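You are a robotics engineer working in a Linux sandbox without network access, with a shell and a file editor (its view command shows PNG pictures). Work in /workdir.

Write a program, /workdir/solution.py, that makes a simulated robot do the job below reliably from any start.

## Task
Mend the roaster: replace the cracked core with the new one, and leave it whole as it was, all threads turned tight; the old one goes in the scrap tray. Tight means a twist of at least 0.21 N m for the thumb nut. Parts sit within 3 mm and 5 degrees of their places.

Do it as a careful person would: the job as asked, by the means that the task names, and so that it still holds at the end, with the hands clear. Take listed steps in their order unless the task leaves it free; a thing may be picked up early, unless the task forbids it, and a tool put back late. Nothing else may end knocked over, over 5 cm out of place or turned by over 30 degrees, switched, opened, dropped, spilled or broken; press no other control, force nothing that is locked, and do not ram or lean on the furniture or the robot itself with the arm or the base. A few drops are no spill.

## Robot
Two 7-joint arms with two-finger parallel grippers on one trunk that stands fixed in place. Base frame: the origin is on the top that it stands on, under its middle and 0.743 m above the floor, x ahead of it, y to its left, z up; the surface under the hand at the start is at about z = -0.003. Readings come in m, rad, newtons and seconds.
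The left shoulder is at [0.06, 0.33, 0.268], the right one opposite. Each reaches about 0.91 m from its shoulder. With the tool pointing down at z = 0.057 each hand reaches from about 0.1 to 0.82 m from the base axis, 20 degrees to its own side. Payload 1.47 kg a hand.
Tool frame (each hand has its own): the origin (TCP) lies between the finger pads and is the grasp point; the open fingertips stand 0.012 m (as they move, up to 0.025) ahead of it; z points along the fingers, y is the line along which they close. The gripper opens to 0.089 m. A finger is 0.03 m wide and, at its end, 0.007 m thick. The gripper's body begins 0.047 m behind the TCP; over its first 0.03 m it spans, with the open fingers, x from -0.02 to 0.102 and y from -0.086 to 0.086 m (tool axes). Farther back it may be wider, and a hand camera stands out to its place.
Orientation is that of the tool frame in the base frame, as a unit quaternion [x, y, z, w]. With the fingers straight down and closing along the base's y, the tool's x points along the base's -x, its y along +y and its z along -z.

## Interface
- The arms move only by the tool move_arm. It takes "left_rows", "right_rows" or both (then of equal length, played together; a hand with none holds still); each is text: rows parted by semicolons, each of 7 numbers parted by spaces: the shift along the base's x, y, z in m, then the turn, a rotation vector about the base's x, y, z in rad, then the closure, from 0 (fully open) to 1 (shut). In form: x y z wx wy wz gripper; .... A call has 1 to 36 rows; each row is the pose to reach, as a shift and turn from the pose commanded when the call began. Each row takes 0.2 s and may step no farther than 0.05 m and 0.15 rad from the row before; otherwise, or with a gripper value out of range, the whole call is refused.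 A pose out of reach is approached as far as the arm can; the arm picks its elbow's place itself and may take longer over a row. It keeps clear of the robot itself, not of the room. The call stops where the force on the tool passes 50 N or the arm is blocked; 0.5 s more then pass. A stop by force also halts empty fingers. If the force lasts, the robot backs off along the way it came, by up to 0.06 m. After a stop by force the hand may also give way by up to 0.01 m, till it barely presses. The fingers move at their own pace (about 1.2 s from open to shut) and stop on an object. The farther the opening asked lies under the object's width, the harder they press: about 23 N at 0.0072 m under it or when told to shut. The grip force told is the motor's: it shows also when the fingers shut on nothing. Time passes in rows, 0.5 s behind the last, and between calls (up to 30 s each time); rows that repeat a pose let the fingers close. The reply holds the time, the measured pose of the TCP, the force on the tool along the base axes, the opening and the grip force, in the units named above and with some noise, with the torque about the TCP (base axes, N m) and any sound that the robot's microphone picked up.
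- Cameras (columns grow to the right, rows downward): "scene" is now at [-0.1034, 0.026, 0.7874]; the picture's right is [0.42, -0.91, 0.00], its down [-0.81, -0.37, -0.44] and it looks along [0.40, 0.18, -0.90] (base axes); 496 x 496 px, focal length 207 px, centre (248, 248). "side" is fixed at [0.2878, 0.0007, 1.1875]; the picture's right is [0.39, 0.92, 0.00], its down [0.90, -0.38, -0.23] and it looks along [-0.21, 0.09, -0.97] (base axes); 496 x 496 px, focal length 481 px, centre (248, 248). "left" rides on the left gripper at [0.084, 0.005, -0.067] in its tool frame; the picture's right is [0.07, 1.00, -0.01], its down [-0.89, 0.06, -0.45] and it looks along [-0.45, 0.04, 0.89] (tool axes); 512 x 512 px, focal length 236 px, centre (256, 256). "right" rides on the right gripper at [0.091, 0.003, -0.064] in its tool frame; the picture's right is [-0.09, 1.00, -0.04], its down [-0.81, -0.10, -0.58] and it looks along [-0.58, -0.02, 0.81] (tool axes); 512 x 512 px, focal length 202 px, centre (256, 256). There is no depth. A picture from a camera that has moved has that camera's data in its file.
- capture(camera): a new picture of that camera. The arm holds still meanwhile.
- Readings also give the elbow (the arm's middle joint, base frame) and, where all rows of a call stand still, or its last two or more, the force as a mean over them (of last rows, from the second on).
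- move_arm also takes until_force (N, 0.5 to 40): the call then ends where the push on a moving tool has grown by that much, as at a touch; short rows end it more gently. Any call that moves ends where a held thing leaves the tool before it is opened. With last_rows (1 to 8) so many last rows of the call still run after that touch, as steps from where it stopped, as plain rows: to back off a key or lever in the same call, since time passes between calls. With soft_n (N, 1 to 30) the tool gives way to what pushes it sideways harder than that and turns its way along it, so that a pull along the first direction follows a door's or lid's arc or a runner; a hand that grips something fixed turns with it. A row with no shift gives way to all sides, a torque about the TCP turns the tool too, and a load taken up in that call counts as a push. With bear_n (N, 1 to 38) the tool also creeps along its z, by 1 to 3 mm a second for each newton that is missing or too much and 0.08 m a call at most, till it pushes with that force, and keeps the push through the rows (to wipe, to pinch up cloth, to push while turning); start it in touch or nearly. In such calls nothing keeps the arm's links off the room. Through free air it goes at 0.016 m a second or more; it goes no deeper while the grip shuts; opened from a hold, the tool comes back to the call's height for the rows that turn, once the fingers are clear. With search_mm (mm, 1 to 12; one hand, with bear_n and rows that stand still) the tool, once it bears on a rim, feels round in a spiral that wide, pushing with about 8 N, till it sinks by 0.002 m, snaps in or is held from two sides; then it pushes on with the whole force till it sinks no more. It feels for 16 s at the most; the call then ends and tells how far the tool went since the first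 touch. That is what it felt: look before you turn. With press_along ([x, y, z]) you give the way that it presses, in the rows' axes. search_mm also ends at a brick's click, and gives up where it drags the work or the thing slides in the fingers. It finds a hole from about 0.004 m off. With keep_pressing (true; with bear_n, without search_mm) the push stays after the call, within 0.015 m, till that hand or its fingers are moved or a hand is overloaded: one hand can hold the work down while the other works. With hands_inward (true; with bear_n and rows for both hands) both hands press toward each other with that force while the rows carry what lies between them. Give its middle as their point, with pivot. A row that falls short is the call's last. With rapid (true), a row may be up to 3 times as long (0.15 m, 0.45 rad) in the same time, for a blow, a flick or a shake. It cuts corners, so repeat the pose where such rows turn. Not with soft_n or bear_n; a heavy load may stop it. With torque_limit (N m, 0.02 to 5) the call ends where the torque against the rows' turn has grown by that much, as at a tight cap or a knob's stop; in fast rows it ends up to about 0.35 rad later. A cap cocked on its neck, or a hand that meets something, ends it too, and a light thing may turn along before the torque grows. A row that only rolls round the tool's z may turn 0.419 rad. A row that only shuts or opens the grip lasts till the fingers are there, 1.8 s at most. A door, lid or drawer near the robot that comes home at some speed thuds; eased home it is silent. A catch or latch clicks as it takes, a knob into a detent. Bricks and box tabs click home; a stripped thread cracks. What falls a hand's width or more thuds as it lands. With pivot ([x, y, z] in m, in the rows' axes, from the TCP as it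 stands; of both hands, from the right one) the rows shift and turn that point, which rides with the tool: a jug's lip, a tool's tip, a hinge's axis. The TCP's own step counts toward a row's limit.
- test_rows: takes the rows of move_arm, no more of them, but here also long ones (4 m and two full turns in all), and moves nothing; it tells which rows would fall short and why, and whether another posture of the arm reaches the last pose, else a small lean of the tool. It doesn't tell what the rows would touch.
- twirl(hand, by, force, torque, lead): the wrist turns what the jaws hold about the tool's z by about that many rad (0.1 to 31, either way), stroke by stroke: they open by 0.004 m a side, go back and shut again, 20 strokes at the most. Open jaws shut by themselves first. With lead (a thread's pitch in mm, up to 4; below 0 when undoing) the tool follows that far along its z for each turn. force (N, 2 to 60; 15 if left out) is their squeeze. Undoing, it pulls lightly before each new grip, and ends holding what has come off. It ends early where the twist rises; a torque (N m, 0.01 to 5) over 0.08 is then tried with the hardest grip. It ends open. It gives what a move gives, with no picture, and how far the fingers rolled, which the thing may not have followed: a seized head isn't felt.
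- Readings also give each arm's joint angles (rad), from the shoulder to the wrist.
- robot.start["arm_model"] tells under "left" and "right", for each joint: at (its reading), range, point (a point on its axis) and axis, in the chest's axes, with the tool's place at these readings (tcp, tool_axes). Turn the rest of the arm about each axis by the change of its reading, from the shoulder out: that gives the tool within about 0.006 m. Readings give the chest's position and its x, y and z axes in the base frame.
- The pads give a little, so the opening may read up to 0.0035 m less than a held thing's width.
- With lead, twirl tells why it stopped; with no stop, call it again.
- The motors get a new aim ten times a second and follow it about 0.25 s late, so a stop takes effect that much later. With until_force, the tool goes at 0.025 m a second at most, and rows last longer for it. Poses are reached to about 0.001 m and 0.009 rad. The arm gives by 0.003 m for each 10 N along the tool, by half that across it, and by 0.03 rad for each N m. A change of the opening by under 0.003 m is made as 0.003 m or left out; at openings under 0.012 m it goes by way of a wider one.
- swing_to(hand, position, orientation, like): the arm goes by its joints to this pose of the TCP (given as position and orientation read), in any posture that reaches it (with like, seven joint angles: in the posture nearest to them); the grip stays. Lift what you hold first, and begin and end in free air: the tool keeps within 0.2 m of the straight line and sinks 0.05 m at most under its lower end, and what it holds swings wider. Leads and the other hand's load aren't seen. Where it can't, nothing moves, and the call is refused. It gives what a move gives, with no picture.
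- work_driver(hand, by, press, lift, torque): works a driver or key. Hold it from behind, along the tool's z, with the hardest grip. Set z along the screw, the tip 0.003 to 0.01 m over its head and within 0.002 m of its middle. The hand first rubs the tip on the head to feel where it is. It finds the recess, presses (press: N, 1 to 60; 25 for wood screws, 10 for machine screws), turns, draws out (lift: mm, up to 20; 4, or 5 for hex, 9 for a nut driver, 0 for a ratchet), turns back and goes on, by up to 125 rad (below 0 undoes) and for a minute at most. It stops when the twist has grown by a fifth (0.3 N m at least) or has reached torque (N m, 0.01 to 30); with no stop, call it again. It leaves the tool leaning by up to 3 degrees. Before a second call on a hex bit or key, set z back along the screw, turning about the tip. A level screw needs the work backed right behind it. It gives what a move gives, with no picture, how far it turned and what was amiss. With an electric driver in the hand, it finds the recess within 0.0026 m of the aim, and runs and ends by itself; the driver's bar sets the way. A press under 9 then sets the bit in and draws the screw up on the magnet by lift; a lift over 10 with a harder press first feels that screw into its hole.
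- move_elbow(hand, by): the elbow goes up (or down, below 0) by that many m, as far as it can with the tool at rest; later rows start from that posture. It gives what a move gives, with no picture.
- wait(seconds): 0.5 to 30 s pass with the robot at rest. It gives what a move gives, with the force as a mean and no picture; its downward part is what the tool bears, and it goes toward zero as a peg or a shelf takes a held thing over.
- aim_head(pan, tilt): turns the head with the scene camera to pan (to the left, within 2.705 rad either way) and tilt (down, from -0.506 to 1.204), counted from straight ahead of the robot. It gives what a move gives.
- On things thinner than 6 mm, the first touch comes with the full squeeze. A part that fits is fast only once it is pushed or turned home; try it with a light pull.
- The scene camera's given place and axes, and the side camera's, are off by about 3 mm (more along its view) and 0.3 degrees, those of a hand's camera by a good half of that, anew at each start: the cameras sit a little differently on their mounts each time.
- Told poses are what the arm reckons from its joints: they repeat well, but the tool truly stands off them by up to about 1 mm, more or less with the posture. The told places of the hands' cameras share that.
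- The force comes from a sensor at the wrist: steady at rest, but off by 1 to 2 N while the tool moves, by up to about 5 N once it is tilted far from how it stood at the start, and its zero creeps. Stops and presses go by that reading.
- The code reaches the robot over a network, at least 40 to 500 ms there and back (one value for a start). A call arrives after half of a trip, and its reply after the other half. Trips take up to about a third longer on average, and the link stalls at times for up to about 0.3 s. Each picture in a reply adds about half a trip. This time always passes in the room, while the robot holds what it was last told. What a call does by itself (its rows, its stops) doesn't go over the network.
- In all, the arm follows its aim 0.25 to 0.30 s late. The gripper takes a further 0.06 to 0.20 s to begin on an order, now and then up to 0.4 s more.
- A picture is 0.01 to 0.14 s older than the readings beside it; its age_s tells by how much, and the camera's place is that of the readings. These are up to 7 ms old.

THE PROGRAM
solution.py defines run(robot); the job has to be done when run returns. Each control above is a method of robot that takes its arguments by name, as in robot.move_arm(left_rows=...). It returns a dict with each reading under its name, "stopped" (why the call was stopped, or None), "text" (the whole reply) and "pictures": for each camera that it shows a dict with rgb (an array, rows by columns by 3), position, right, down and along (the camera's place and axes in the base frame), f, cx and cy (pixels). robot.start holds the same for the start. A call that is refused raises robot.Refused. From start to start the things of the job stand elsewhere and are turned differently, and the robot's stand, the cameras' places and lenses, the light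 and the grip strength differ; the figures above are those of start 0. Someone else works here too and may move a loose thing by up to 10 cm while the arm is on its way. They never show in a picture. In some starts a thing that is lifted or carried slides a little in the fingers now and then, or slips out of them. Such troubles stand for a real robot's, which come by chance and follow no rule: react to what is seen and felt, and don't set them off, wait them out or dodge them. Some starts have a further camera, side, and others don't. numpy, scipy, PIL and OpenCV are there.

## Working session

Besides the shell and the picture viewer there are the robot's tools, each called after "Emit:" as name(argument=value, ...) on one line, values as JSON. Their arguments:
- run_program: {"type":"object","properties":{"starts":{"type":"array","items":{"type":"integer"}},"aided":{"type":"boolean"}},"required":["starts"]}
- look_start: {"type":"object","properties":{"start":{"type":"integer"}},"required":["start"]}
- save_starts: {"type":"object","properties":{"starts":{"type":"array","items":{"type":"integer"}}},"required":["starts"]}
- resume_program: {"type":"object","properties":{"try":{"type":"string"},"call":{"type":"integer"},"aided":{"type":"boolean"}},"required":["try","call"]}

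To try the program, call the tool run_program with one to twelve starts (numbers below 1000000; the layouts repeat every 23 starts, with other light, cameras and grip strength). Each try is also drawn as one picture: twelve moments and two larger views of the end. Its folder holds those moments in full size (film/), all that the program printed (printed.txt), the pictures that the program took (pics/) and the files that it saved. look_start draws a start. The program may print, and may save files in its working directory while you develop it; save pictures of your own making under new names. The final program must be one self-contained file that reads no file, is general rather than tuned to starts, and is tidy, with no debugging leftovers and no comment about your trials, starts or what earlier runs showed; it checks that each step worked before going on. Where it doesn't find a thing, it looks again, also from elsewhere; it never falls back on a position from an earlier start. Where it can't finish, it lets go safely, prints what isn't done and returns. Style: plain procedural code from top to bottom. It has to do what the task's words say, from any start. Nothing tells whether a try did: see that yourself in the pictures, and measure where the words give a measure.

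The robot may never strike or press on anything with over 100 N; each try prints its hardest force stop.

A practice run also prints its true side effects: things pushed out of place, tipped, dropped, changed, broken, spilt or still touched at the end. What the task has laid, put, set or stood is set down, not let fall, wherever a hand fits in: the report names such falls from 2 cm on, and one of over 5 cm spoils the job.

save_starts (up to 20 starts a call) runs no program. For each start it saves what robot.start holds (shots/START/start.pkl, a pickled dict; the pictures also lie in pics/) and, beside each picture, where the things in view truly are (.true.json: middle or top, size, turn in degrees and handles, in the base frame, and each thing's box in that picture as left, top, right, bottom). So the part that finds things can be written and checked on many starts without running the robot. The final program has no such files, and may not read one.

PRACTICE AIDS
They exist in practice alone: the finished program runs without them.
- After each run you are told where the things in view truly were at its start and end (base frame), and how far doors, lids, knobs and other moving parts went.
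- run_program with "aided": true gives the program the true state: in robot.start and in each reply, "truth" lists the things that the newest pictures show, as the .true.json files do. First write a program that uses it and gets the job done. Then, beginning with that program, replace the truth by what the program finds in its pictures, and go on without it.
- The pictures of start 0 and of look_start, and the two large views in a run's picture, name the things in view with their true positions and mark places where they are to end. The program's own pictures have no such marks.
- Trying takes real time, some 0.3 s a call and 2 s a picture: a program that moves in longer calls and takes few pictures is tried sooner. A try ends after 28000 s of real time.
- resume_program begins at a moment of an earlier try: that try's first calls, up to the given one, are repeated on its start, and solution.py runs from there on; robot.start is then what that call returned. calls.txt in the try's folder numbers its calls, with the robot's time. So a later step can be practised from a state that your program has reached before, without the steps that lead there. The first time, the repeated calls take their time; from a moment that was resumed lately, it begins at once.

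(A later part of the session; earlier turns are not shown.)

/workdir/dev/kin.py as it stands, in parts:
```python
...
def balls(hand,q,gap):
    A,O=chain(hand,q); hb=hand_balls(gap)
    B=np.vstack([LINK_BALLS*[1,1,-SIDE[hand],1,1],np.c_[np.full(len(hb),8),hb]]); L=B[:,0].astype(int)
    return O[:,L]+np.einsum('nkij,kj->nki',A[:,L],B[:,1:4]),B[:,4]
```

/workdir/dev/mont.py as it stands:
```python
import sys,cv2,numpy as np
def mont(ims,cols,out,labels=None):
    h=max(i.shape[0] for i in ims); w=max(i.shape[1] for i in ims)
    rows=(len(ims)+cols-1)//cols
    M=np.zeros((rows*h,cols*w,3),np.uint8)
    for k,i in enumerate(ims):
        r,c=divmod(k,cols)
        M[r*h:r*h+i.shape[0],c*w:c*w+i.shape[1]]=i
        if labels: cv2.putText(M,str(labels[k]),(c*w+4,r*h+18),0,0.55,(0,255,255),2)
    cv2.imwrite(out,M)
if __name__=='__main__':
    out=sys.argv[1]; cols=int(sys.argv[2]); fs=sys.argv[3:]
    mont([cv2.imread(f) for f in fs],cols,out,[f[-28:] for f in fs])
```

View /tmp/a.png

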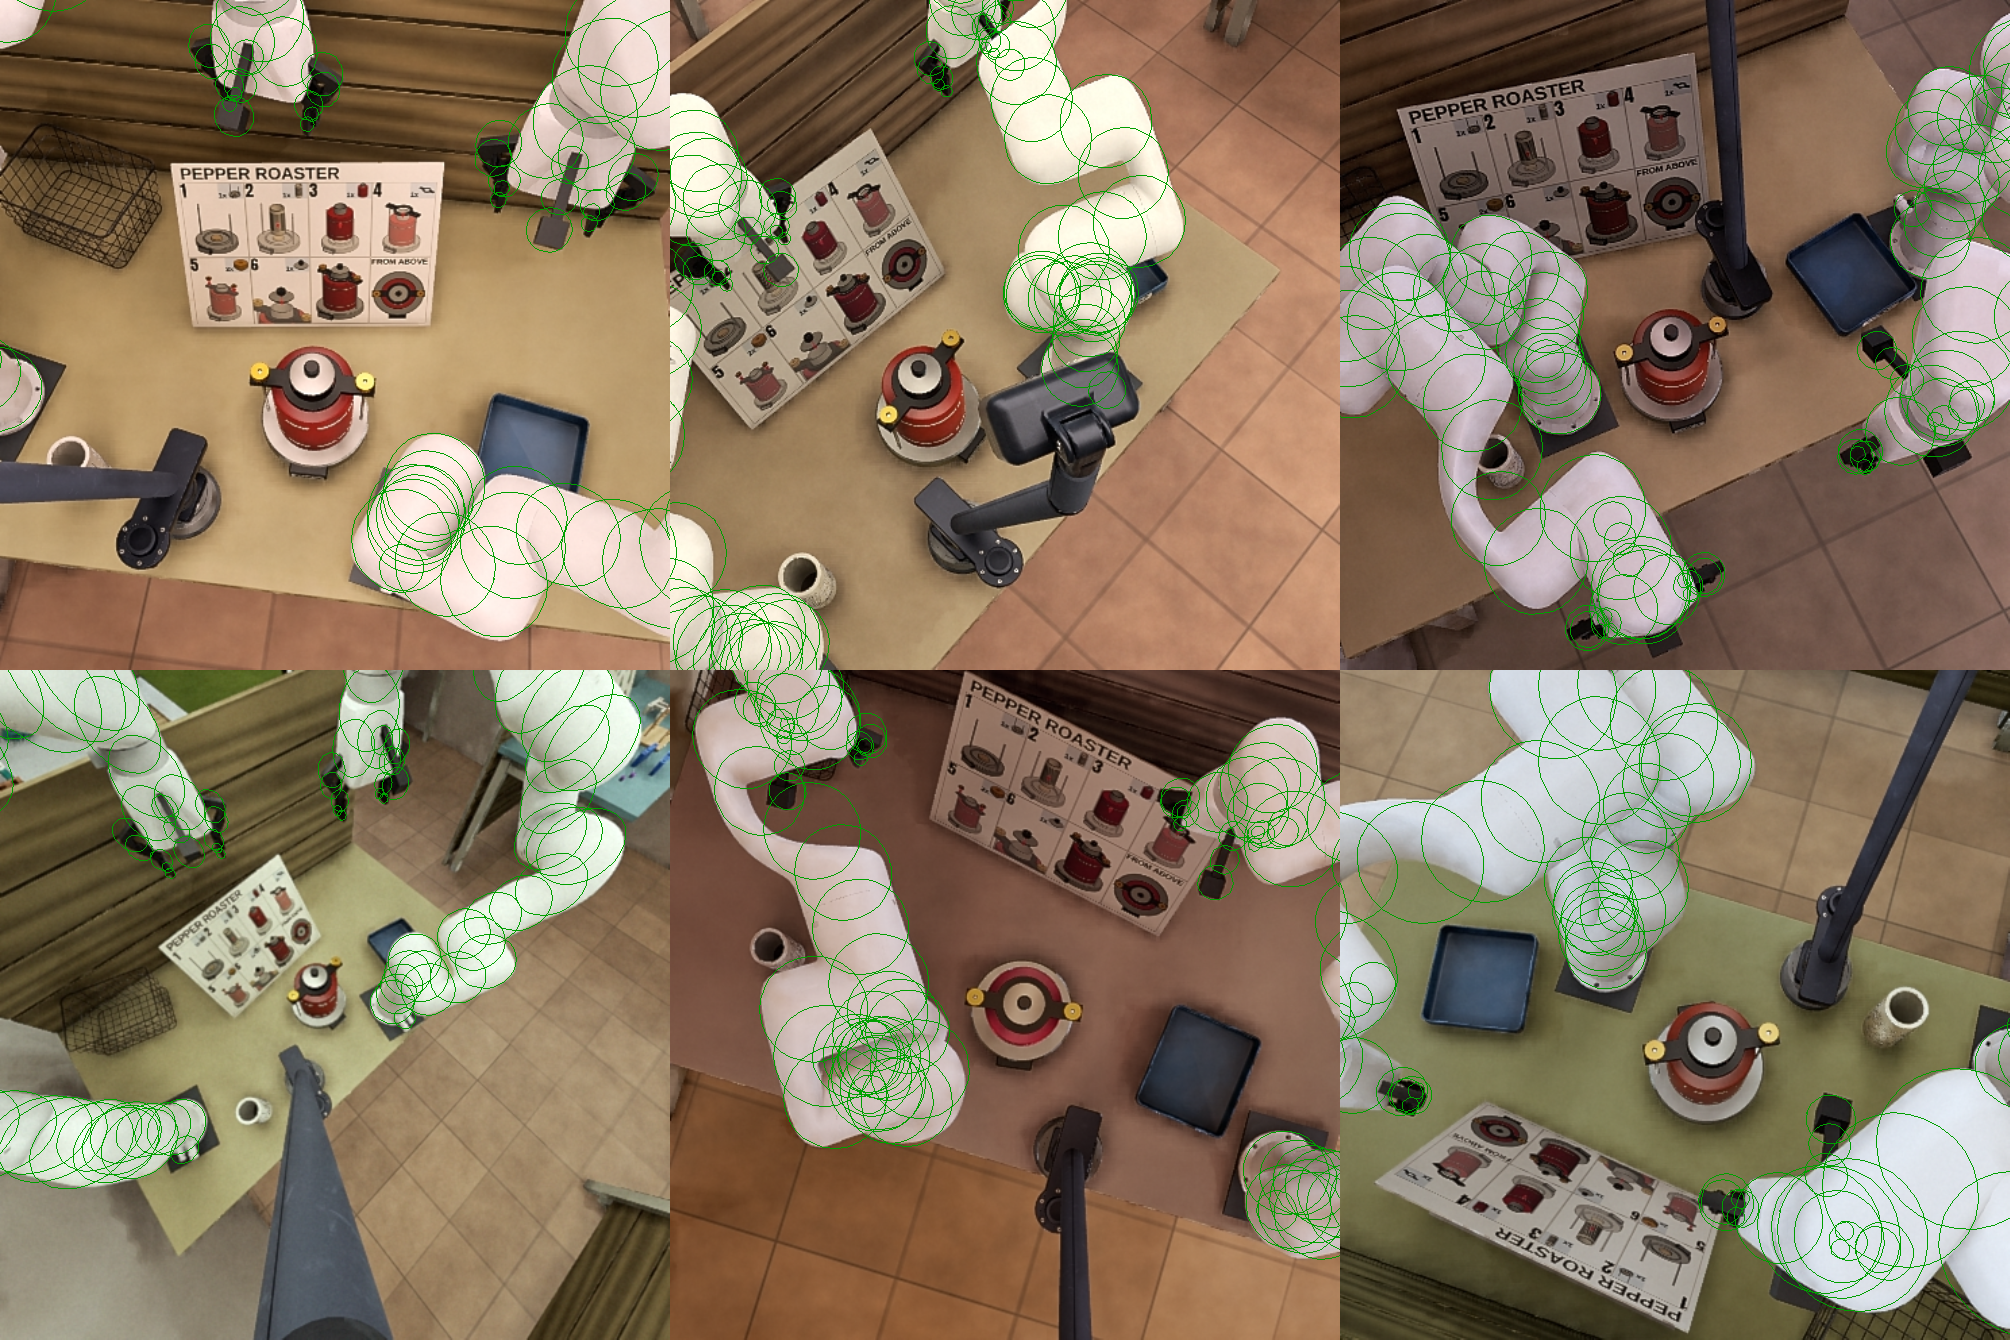

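View /tmp/b.png

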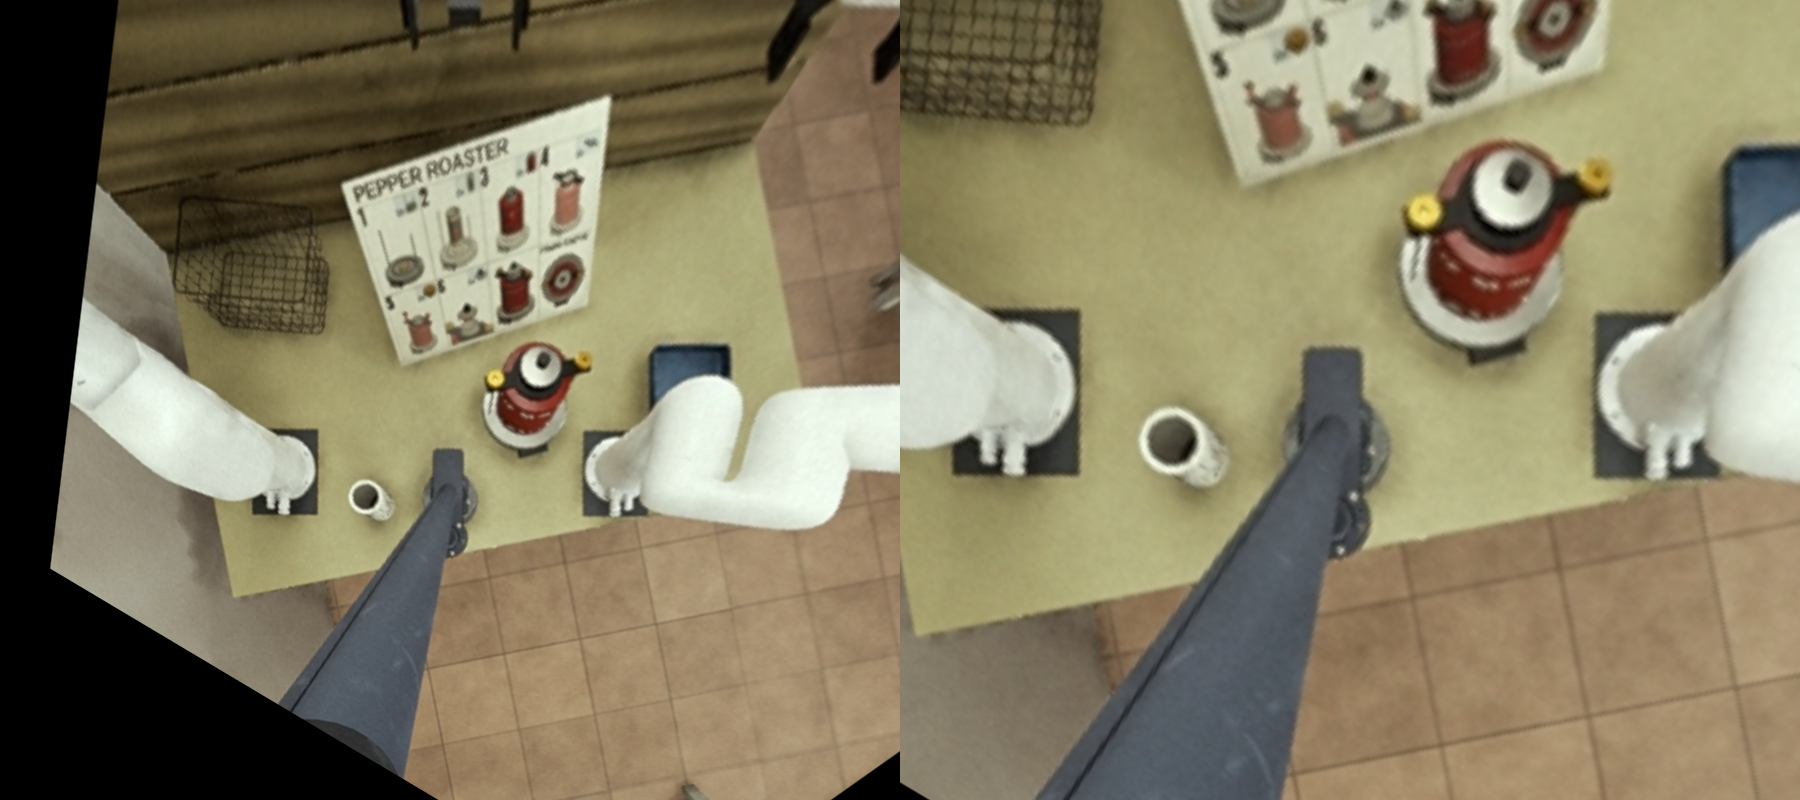

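```bash
cd /workdir; cat > src/10_model.py <<'E'
"""Mend the roaster: strip it, scrap the cracked core, fit the new one, rebuild it."""

import cv2
import numpy as np
from scipy import ndimage
from scipy.optimize import least_squares
from scipy.sparse.csgraph import dijkstra
from scipy.spatial.distance import cdist
from scipy.spatial.transform import Rotation

STATE = {}   # the robot, the table and the roaster's measures
ARMS = {}    # for each hand: its aim, readings, camera and load
SHAPES = {}  # for each thing in the room: the blocks that stand for it


# ---------------------------------------------------------------- geometry

UP = np.array([0.0, 0.0, 1.0])


def about(vector):
    """The rotation matrix of a rotation vector."""
    return Rotation.from_rotvec(vector).as_matrix()


def turn_between(first, second):
    """The rotation vector that takes the first axes to the second."""
    return Rotation.from_matrix(second @ np.swapaxes(first, -1, -2)).as_rotvec()


def pointing_down(yaw, lean=0.0):
    """Tool axes with the fingers down and the camera toward yaw.

    A lean tips the hand about its closing line, the wrist toward the camera.
    """
    return about(UP * yaw) @ about([0.0, lean, 0.0]) @ np.diag([1.0, -1.0, -1.0])


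def heading(angle):
    return np.array([np.cos(angle), np.sin(angle), 0.0])


def bearing(vector):
    return np.arctan2(vector[1], vector[0])


def wrapped(angle, period=2 * np.pi):
    return (angle + period / 2) % period - period / 2


def at_height(point, z):
    return np.array([point[0], point[1], z])


def apart(first, second):
    """The level distance between two points."""
    return np.hypot(first[0] - second[0], first[1] - second[1])


# --------------------------------------------------------------- arm model

SIDE = {"left": 1.0, "right": -1.0}
OTHER = {"left": "right", "right": "left"}
FULL_GAP = 0.0887
FLANGE_TO_TCP = 0.1498
JOINT_STEPS = np.array([[0, 0, 0], [0, 0, 0], [0, 0, 0.293], [0.0525, 0, 0],
                        [-0.0775, 0, 0.3425], [0, 0, 0], [-0.076, 0, 0.097]])
JOINT_WEIGHTS = np.array([1.0, 1.2, 0.8, 0.8, 0.4, 0.4, 0.3])
# Balls (link, x, y, z, radius) round the right arm; the left is its mirror image.
LINK_BALLS = np.array([
    [0, 0, 0, -0.24, 0.064], [0, -0.06, 0, -0.235, 0.03], [0, 0, 0, -0.18, 0.054],
    [0, 0, 0, -0.12, 0.05], [1, 0, 0, -0.06, 0.051], [1, 0, 0, 0, 0.053],
    [2, 0, 0.04, 0, 0.053], [2, 0, 0.072, 0, 0.055], [2, 0, 0.075, 0.06, 0.05],
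    [2, 0, 0.07, 0.115, 0.052], [2, 0, 0.03, 0.115, 0.05], [2, 0, 0, 0.105, 0.048],
    [2, 0, 0, 0.16, 0.047], [3, 0, 0, -0.085, 0.047], [3, 0.01, 0.01, -0.04, 0.048],
    [3, 0.0525, 0.025, 0, 0.052], [3, 0.0525, -0.02, 0, 0.048], [4, 0, -0.063, 0, 0.053],
    [4, -0.038, -0.063, 0.042, 0.048], [4, -0.0775, -0.063, 0.085, 0.051],
    [4, -0.0775, 0, 0.09, 0.046], [4, -0.0775, 0, 0.145, 0.044], [5, 0, 0, -0.145, 0.044],
    [5, 0, -0.025, -0.105, 0.038], [5, 0, -0.062, -0.055, 0.034], [5, 0, -0.05, 0, 0.048],
    [6, 0, 0.015, 0, 0.048], [6, -0.04, 0.01, 0.012, 0.044], [6, -0.076, 0, 0.015, 0.045],
    [6, -0.076, 0, 0.065, 0.04]])
COLUMN, UPPER_ARM, WRIST = 6, 14, 23  # where these parts end or begin among the balls
MAST_BALLS = np.array([[-0.01 - 0.145 * t, 0, 0.13 + 0.55 * t, 0.022]
                       for t in np.linspace(0, 1, 18)] + [[-0.135, 0, 0.8, 0.08]])


def chain(hand, joints):
    """Axes and origins of the eight links and the tool, for rows of joint angles."""
    joints = np.atleast_2d(joints)
    axes = np.empty((len(joints), 9, 3, 3))
    origins = np.empty((len(joints), 9, 3))
    axes[:, 0], origins[:, 0] = np.eye(3), ARMS[hand]["shoulder"]
    for i in range(7):
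        origins[:, i + 1] = origins[:, i] + axes[:, i] @ JOINT_STEPS[i]
        a, b, sign = (2, 0, 1.0) if i % 2 else (0, 1, -SIDE[hand])
        cos, sin = np.cos(joints[:, i, None]), np.sin(sign * joints[:, i, None])
        axes[:, i + 1] = axes[:, i]
        axes[:, i + 1, :, a] = cos * axes[:, i, :, a] + sin * axes[:, i, :, b]
        axes[:, i + 1, :, b] = cos * axes[:, i, :, b] - sin * axes[:, i, :, a]
    axes[:, 8] = axes[:, 7] * [-1, -1, 1]
    origins[:, 8] = origins[:, 7] + FLANGE_TO_TCP * axes[:, 7, :, 2]
    return axes, origins


def solve_joints(hand, joints, position, tool, steps):
    """Bring each row of joint angles to a pose by the least motion; also gives the miss."""
    joints = np.atleast_2d(joints)
    for step in range(steps + 1):
        axes, origins = chain(hand, joints)
        miss = np.c_[position - origins[:, 8], turn_between(axes[:, 8], tool)]
        if step == steps:
            break
        spins = -SIDE[hand] * axes[:, 1:8, :, 2]
        spins[:, 1::2] = axes[:, 2:8:2, :, 1]
        effects = np.concatenate([np.cross(spins, origins[:, 8:] - origins[:, 1:8]), spins], 2)
        normal = effects.transpose(0, 2, 1) @ effects + 1e-4 * np.eye(6)
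        change = (effects @ np.linalg.solve(normal, miss[..., None]))[..., 0]
        change /= np.maximum(1.0, 2.0 * np.abs(change).max(1, keepdims=True))
        joints = np.clip(joints + change, *ARMS[hand]["range"])
    return joints, np.linalg.norm(miss, axis=1)


def levelled(hand, joints):
    """The same postures with the wrist bent so that the fingers point down."""
    joints = joints.copy()
    down = -chain(hand, joints)[0][:, 4, 2]
    joints[:, 4] = -SIDE[hand] * np.arctan2(down[:, 1], down[:, 0])
    joints[:, 5] = np.arccos(np.clip(down[:, 2], -1, 1))
    return joints


def random_postures(hand, count):
    low = [-2.95, -1.6, -2.95, 0.9, 0, 0, -2.9]
    high = [2.95, 1.6, 2.95, 3.05, 0, 0, 2.9]
    return levelled(hand, STATE["dice"].uniform(low, high, (count, 7)))


def tip_reach(gap):
    """How far the fingertips stand ahead of the TCP at an opening."""
    return np.sqrt(0.055 ** 2 - (gap / 2 - 0.0089) ** 2) - 0.030


def hand_balls(hand, gap):
    """Balls (x, y, z, radius) round the fingers, body and camera, in tool axes."""
    y, z = gap / 2, tip_reach(gap)
    finger = np.array([[0.009, y + 0.003, z - 0.006, 0.006], [-0.009, y + 0.003, z - 0.006, 0.006],
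                       [0, y + 0.002, z - 0.03, 0.015], [0, y + 0.02, z - 0.06, 0.018],
                       [0, y / 2 + 0.043, -0.07, 0.022], [0, 0.024, -0.088, 0.034]])
    camera = ARMS[hand]["eye"] + [0.004, 0.0, -0.008]
    body = [[0, 0, -0.128, 0.042], [*camera, 0.02], [0.065, 0, -0.095, 0.016]]
    return np.vstack([finger, finger * [1, -1, 1, 1], body])


def arm_balls(hand, joints=None, outfit=None):
    """Centres and radii of the balls round an arm; the outfit is its hand and load."""
    joints = ARMS[hand]["joints"] if joints is None else joints
    outfit = outfit_of(hand) if outfit is None else outfit
    balls = np.vstack([LINK_BALLS * [1, 1, -SIDE[hand], 1, 1],
                       np.c_[np.full(len(outfit), 8), outfit]])
    links = balls[:, 0].astype(int)
    axes, origins = chain(hand, joints)
    centres = origins[:, links] + np.einsum("nkij,kj->nki", axes[:, links], balls[:, 1:4])
    return centres, balls[:, 4]


def outfit_of(hand):
    return np.vstack([hand_balls(hand, ARMS[hand]["gap"]), ARMS[hand]["load"]])


def block(centre, top, radius=0.0, length=0.0, width=0.0, yaw=0.0, foot=-1.0):
    """An upright box, grown by a radius; with no length or width it is a cylinder."""
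    return [centre[0], centre[1], yaw, length / 2, width / 2, radius, foot, top]


def block_distances(points, blocks):
    """The distance from each point to each block."""
    x, y, yaw, half_length, half_width, radius, foot, top = np.array(blocks, np.float32).T
    points = points.astype(np.float32)[..., None]
    dx, dy, z = points[..., 0, :] - x, points[..., 1, :] - y, points[..., 2, :]
    along = np.abs(dx * np.cos(yaw) + dy * np.sin(yaw)) - half_length
    across = np.abs(dy * np.cos(yaw) - dx * np.sin(yaw)) - half_width
    level = corner_distance(along, across) - radius
    return corner_distance(level, np.maximum(foot - z, z - top))


def corner_distance(first, second):
    outside = np.sqrt(np.maximum(first, 0) ** 2 + np.maximum(second, 0) ** 2)
    return outside + np.minimum(np.maximum(first, second), 0)


def ball_distances(centres, radii, others, other_radii):
    """For each posture, the least gap between its balls and some other balls."""
    gaps = (cdist(centres.reshape(-1, 3), others) - other_radii).min(1)
    return (gaps.reshape(centres.shape[:2]) - radii).min(1)


def slack(hand, joints, outfit, skip=(), alone=False):
    """For each posture, the room to spare beyond the safety margins, in m.

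    Things named in skip are left out for the hand and its load; alone leaves
    out the moving links of the other arm.
    """
    joints = np.atleast_2d(joints)
    centres, radii = arm_balls(hand, joints, outfit)
    links, hand_part = slice(COLUMN, len(LINK_BALLS)), slice(len(LINK_BALLS), None)
    gaps = []
    for part, left_out, margin in ((links, (), 0.01), (hand_part, skip, 0.003)):
        blocks = [b for name in SHAPES if name not in left_out for b in SHAPES[name]]
        nearest = np.minimum(block_distances(centres[:, part], blocks).min(2),
                             clutter_distances(centres[:, part]))
        gaps.append((nearest - radii[part]).min(1) - margin)
    others, other_radii = arm_balls(OTHER[hand])
    fixed = np.vstack([np.c_[others[0], other_radii][:COLUMN if alone else None], MAST_BALLS])
    gaps.append(ball_distances(centres[:, COLUMN:], radii[COLUMN:], fixed[:, :3], fixed[:, 3])
                - SELF_MARGIN)
    own = np.linalg.norm(centres[:, WRIST:, None] - centres[:, None, :UPPER_ARM], axis=3)
    gaps.append((own - radii[WRIST:, None] - radii[:UPPER_ARM]).min((1, 2)) - SELF_MARGIN)
    low, high = ARMS[hand]["range"]
    gaps.append(0.15 * (np.minimum(joints - low, high - joints).min(1) - 0.08))
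    return np.min(gaps, axis=0)


SELF_MARGIN = 0.008
E
cat > src/30_pictures.py <<'E'


# ---------------------------------------------------------------- pictures

CELL = 0.005
GRID = np.stack(np.meshgrid(np.arange(-0.7, 0.9, CELL), np.arange(-1.0, 1.0, CELL),
                            indexing="ij"), -1)
TABLE_LENGTH, TABLE_DEPTH = 1.18, 0.715
WALL_GAP, FENCE_GAP = 0.065, 0.02


def as_view(picture):
    return {"rgb": picture["rgb"], "position": np.array(picture["position"]), "f": picture["f"],
            "axes": np.array([picture["right"], picture["down"], picture["along"]]).T,
            "centre": np.array([picture["cx"], picture["cy"]]) - 0.5}


def project(view, points):
    """Pixels of points; those behind the camera fall far outside the picture."""
    local = (points - view["position"]) @ view["axes"]
    pixels = view["centre"] + view["f"] * local[..., :2] / np.maximum(local[..., 2:], 1e-4)
    return np.where(local[..., 2:] > 1e-4, np.clip(pixels, -9999, 9999), -9999)


def rays(view, pixels):
    flat = (np.asarray(pixels, float) - view["centre"]) / view["f"]
    return np.concatenate([flat, np.ones_like(flat[..., :1])], -1) @ view["axes"].T


def on_plane(view, pixels, z):
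    """Where the rays through pixels meet the level plane at height z."""
    ray = rays(view, pixels)
    return view["position"] + ray * (z - view["position"][2]) / np.minimum(ray[..., 2:], -1e-3)


def sample(image, pixels, outside=0.0):
    """The image's values at pixels, interpolated."""
    pixels = pixels.astype(np.float32)
    spread = pixels.reshape(-1, pixels.shape[-2], 2)
    values = cv2.remap(image.astype(np.float32, copy=False), spread, None, cv2.INTER_LINEAR,
                       borderValue=(outside,) * 4)
    return values.reshape(pixels.shape[:-1] + image.shape[2:])


def tones(rgb, blur=0.7):
    """Log brightness, redness and blueness; the last two barely change with the light."""
    red, green, blue = cv2.split(np.log(cv2.GaussianBlur(rgb.astype(np.float32), (0, 0), blur) + 8))
    return np.dstack([(red + green + blue) / 3, red - green, blue - (red + green) / 2])


def robot_mask(view):
    """Which pixels the arms and the mast cover."""
    balls = np.vstack([np.c_[c[0], r] for c, r in map(arm_balls, ARMS)] + [MAST_BALLS[:-1]])
    offsets = balls[:, :3] - view["position"]
    distances = np.linalg.norm(offsets, axis=1)
    radii = balls[:, 3] * 1.15
    seen = distances > radii + 0.012
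    rows, columns = view["rgb"].shape[:2]
    ray = rays(view, np.stack(np.meshgrid(np.arange(1.5, columns, 4), np.arange(1.5, rows, 4)), -1))
    ray /= np.linalg.norm(ray, axis=2, keepdims=True)
    covered = (ray @ offsets[seen].T > np.sqrt(distances[seen] ** 2 - radii[seen] ** 2)).any(2)
    covered = cv2.dilate(covered.astype(np.uint8), np.ones((3, 3)))
    return cv2.resize(covered, (columns, rows), interpolation=cv2.INTER_NEAREST) > 0


def grid_at(z):
    return np.dstack([GRID, np.full(GRID.shape[:2], z)])


def fit_table(views):
    """The middle and turn of the table, by its four edges in the head's pictures."""
    mounts = np.array([[0.06, 0.36], [0.06, -0.36]])
    reach = np.array([TABLE_DEPTH, TABLE_LENGTH]) / 2
    size = np.round(2 * reach / CELL).astype(int)
    images = [np.where(view["robot"][..., None], np.nan, tones(view["rgb"])) for view in views]
    near_mounts = grid_at(0)[(np.abs(GRID - [0.1, 0]) < [0.12, 0.4]).all(2)]
    colours = [np.nanmedian(sample(image, project(view, near_mounts), np.nan), axis=0)
               for view, image in zip(views, images)]

    def best_at(yaw):
        score = np.zeros(GRID.shape[:2], np.float32)
        flats = [sample(image, project(view, grid_at(STATE["table"]) @ about(UP * yaw).T), np.nan)
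                 for view, image in zip(views, images)]
        for flat, colour in zip(flats, colours):
            flat = (flat - colour) * np.float32([0.3, 1.5, 1.0])
            unlike = np.sqrt((flat ** 2).sum(2))
            for axis in (0, 1):
                step = np.sqrt(((np.roll(flat, 2, axis) - np.roll(flat, -2, axis)) ** 2).sum(2))
                step = step / (step + 0.12) - 0.2
                box = (size[1], 1) if axis == 0 else (1, size[0])
                for way in (1, -1):
                    inside = np.exp(-(np.roll(unlike, 3 * way, axis) / 0.25) ** 2)
                    edge = cv2.boxFilter(np.nan_to_num(step * inside), -1, box, normalize=False)
                    score += np.roll(edge, -way * (size[axis] // 2), axis)
        for mount in mounts @ about(UP * yaw)[:2, :2]:
            score[(np.abs(GRID - mount) > reach).any(2)] = -1
        score = cv2.GaussianBlur(score, (0, 0), 1.0)
        cell = np.unravel_index(score.argmax(), score.shape)
        return score[cell], yaw, tuple(about(UP * yaw) @ at_height(GRID[cell], 0))

    rough = max(best_at(yaw) for yaw in np.radians(np.arange(-24, 25, 2)))[1]
    _, yaw, middle = max(best_at(rough + turn) for turn in np.radians(np.arange(-1.5, 1.6, 0.5)))
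    return np.array(middle), yaw if np.dot(middle, heading(yaw)) > 0.06 else yaw + np.pi
E
cat > dev/common.py <<'E'
import sys,glob,pickle,json,time
sys.path.insert(0,'/workdir/dev')
from mont import mont
for f in sorted(glob.glob('/workdir/src/*.py')): exec(compile(open(f).read(),f,'exec'))
np.set_printoptions(precision=4,suppress=True,linewidth=200)
def fake(d):
    STATE.update(table=-0.005,dice=np.random.default_rng(0))
    for h in SIDE:
        ARMS[h]=dict(shoulder=np.array([.06,.33*SIDE[h],.268]),joints=np.array(d[h+'_joint angles']),gap=d[h+'_finger_gap'],load=np.zeros((0,4)),eye=np.array([.087,0,-.066]),range=np.array([[-3.054, -2.024, -3.054, -0.052, -3.054, -1.658, -3.054],[3.054, 2.059, 3.054, 3.159, 3.054, 3.106, 3.054]]))
def poly(im,view,P,col=(0,255,0),k=1,closed=True,th=1):
    uv=project(view,np.array(P)); 
    cv2.polylines(im,[np.round(((uv+.5)*k-.5)*16).astype(np.int32)],closed,col,th,cv2.LINE_AA,4)
E
cat > /tmp/t.py <<'E'
exec(open('/workdir/dev/common.py').read())
import os
ims=[];T={}
ss=sorted(map(int,os.listdir('shots')),key=lambda s:(s%23,s))
for s in ss:
    d=pickle.load(open(f'shots/{s}/start.pkl','rb')); fake(d)
    v=as_view(d['pictures']['scene']); v['robot']=robot_mask(v)
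    t=time.time(); m,yaw=fit_table([v]); print(s%23,s,m,round(np.degrees(yaw),1),round(time.time()-t,1)); T.setdefault(s%23,[]).append((m,yaw))
    im=v['rgb'][...,::-1].copy(); im[v['robot']]//=2
    poly(im,v,[m+about(UP*yaw)@[a*TABLE_DEPTH/2,b*TABLE_LENGTH/2,-.005] for a,b in ((1,1),(1,-1),(-1,-1),(-1,1))])
    ims.append(cv2.resize(im,(330,330),interpolation=cv2.INTER_AREA))
mont(ims[:30],6,'/tmp/a.png',ss); pickle.dump(T,open('dev/tables.pkl','wb'))
E
python3 /tmp/t.py
```

```text
0 0 [0.2456 0.1547 0.    ] -10.0 0.7
0 23 [0.2366 0.1614 0.    ] -10.0 0.7
1 1 [-0.1068  0.1087  0.    ] 175.5 0.7
1 24 [-0.1074  0.1128  0.    ] 176.0 0.7
2 2 [ 0.2589 -0.0863  0.    ] 10.0 0.7
2 25 [ 0.2646 -0.0832  0.    ] 10.5 0.7
3 3 [ 0.2627 -0.1346  0.    ] -1.0 0.7
4 4 [ 0.2562 -0.1117  0.    ] 3.0 0.7
5 5 [ 0.2852 -0.0844  0.    ] 10.5 0.7
6 6 [0.2999 0.1822 0.    ] -1.5 0.7
7 7 [ 0.2812 -0.1159  0.    ] 5.0 0.7
8 8 [0.3277 0.14   0.    ] -11.0 0.7
9 9 [ 0.2835 -0.1042  0.    ] 8.5 0.8
10 10 [0.3093 0.166  0.    ] -7.5 0.8
11 11 [ 0.2546 -0.1581  0.    ] -4.0 0.8
12 12 [ 0.292  -0.1133  0.    ] -4.5 0.8
13 13 [ 0.2407 -0.16    0.    ] -3.5 0.7
14 14 [ 0.2737 -0.1335  0.    ] 3.5 0.8
15 15 [ 0.2515 -0.1728  0.    ] 0.5 0.7
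16 16 [0.3159 0.1681 0.    ] -5.0 0.7
17 17 [ 0.2042 -0.2239  0.    ] -10.0 0.8
18 18 [ 0.2688 -0.1424  0.    ] -0.5 0.7
19 19 [ 0.2653 -0.1458  0.    ] 2.0 0.7
20 20 [0.3004 0.162  0.    ] -3.5 0.7
21 21 [-0.0608 -0.1616  0.    ] 181.5 0.8
22 22 [ 0.3081 -0.1233  0.    ] 9.0 0.8
```

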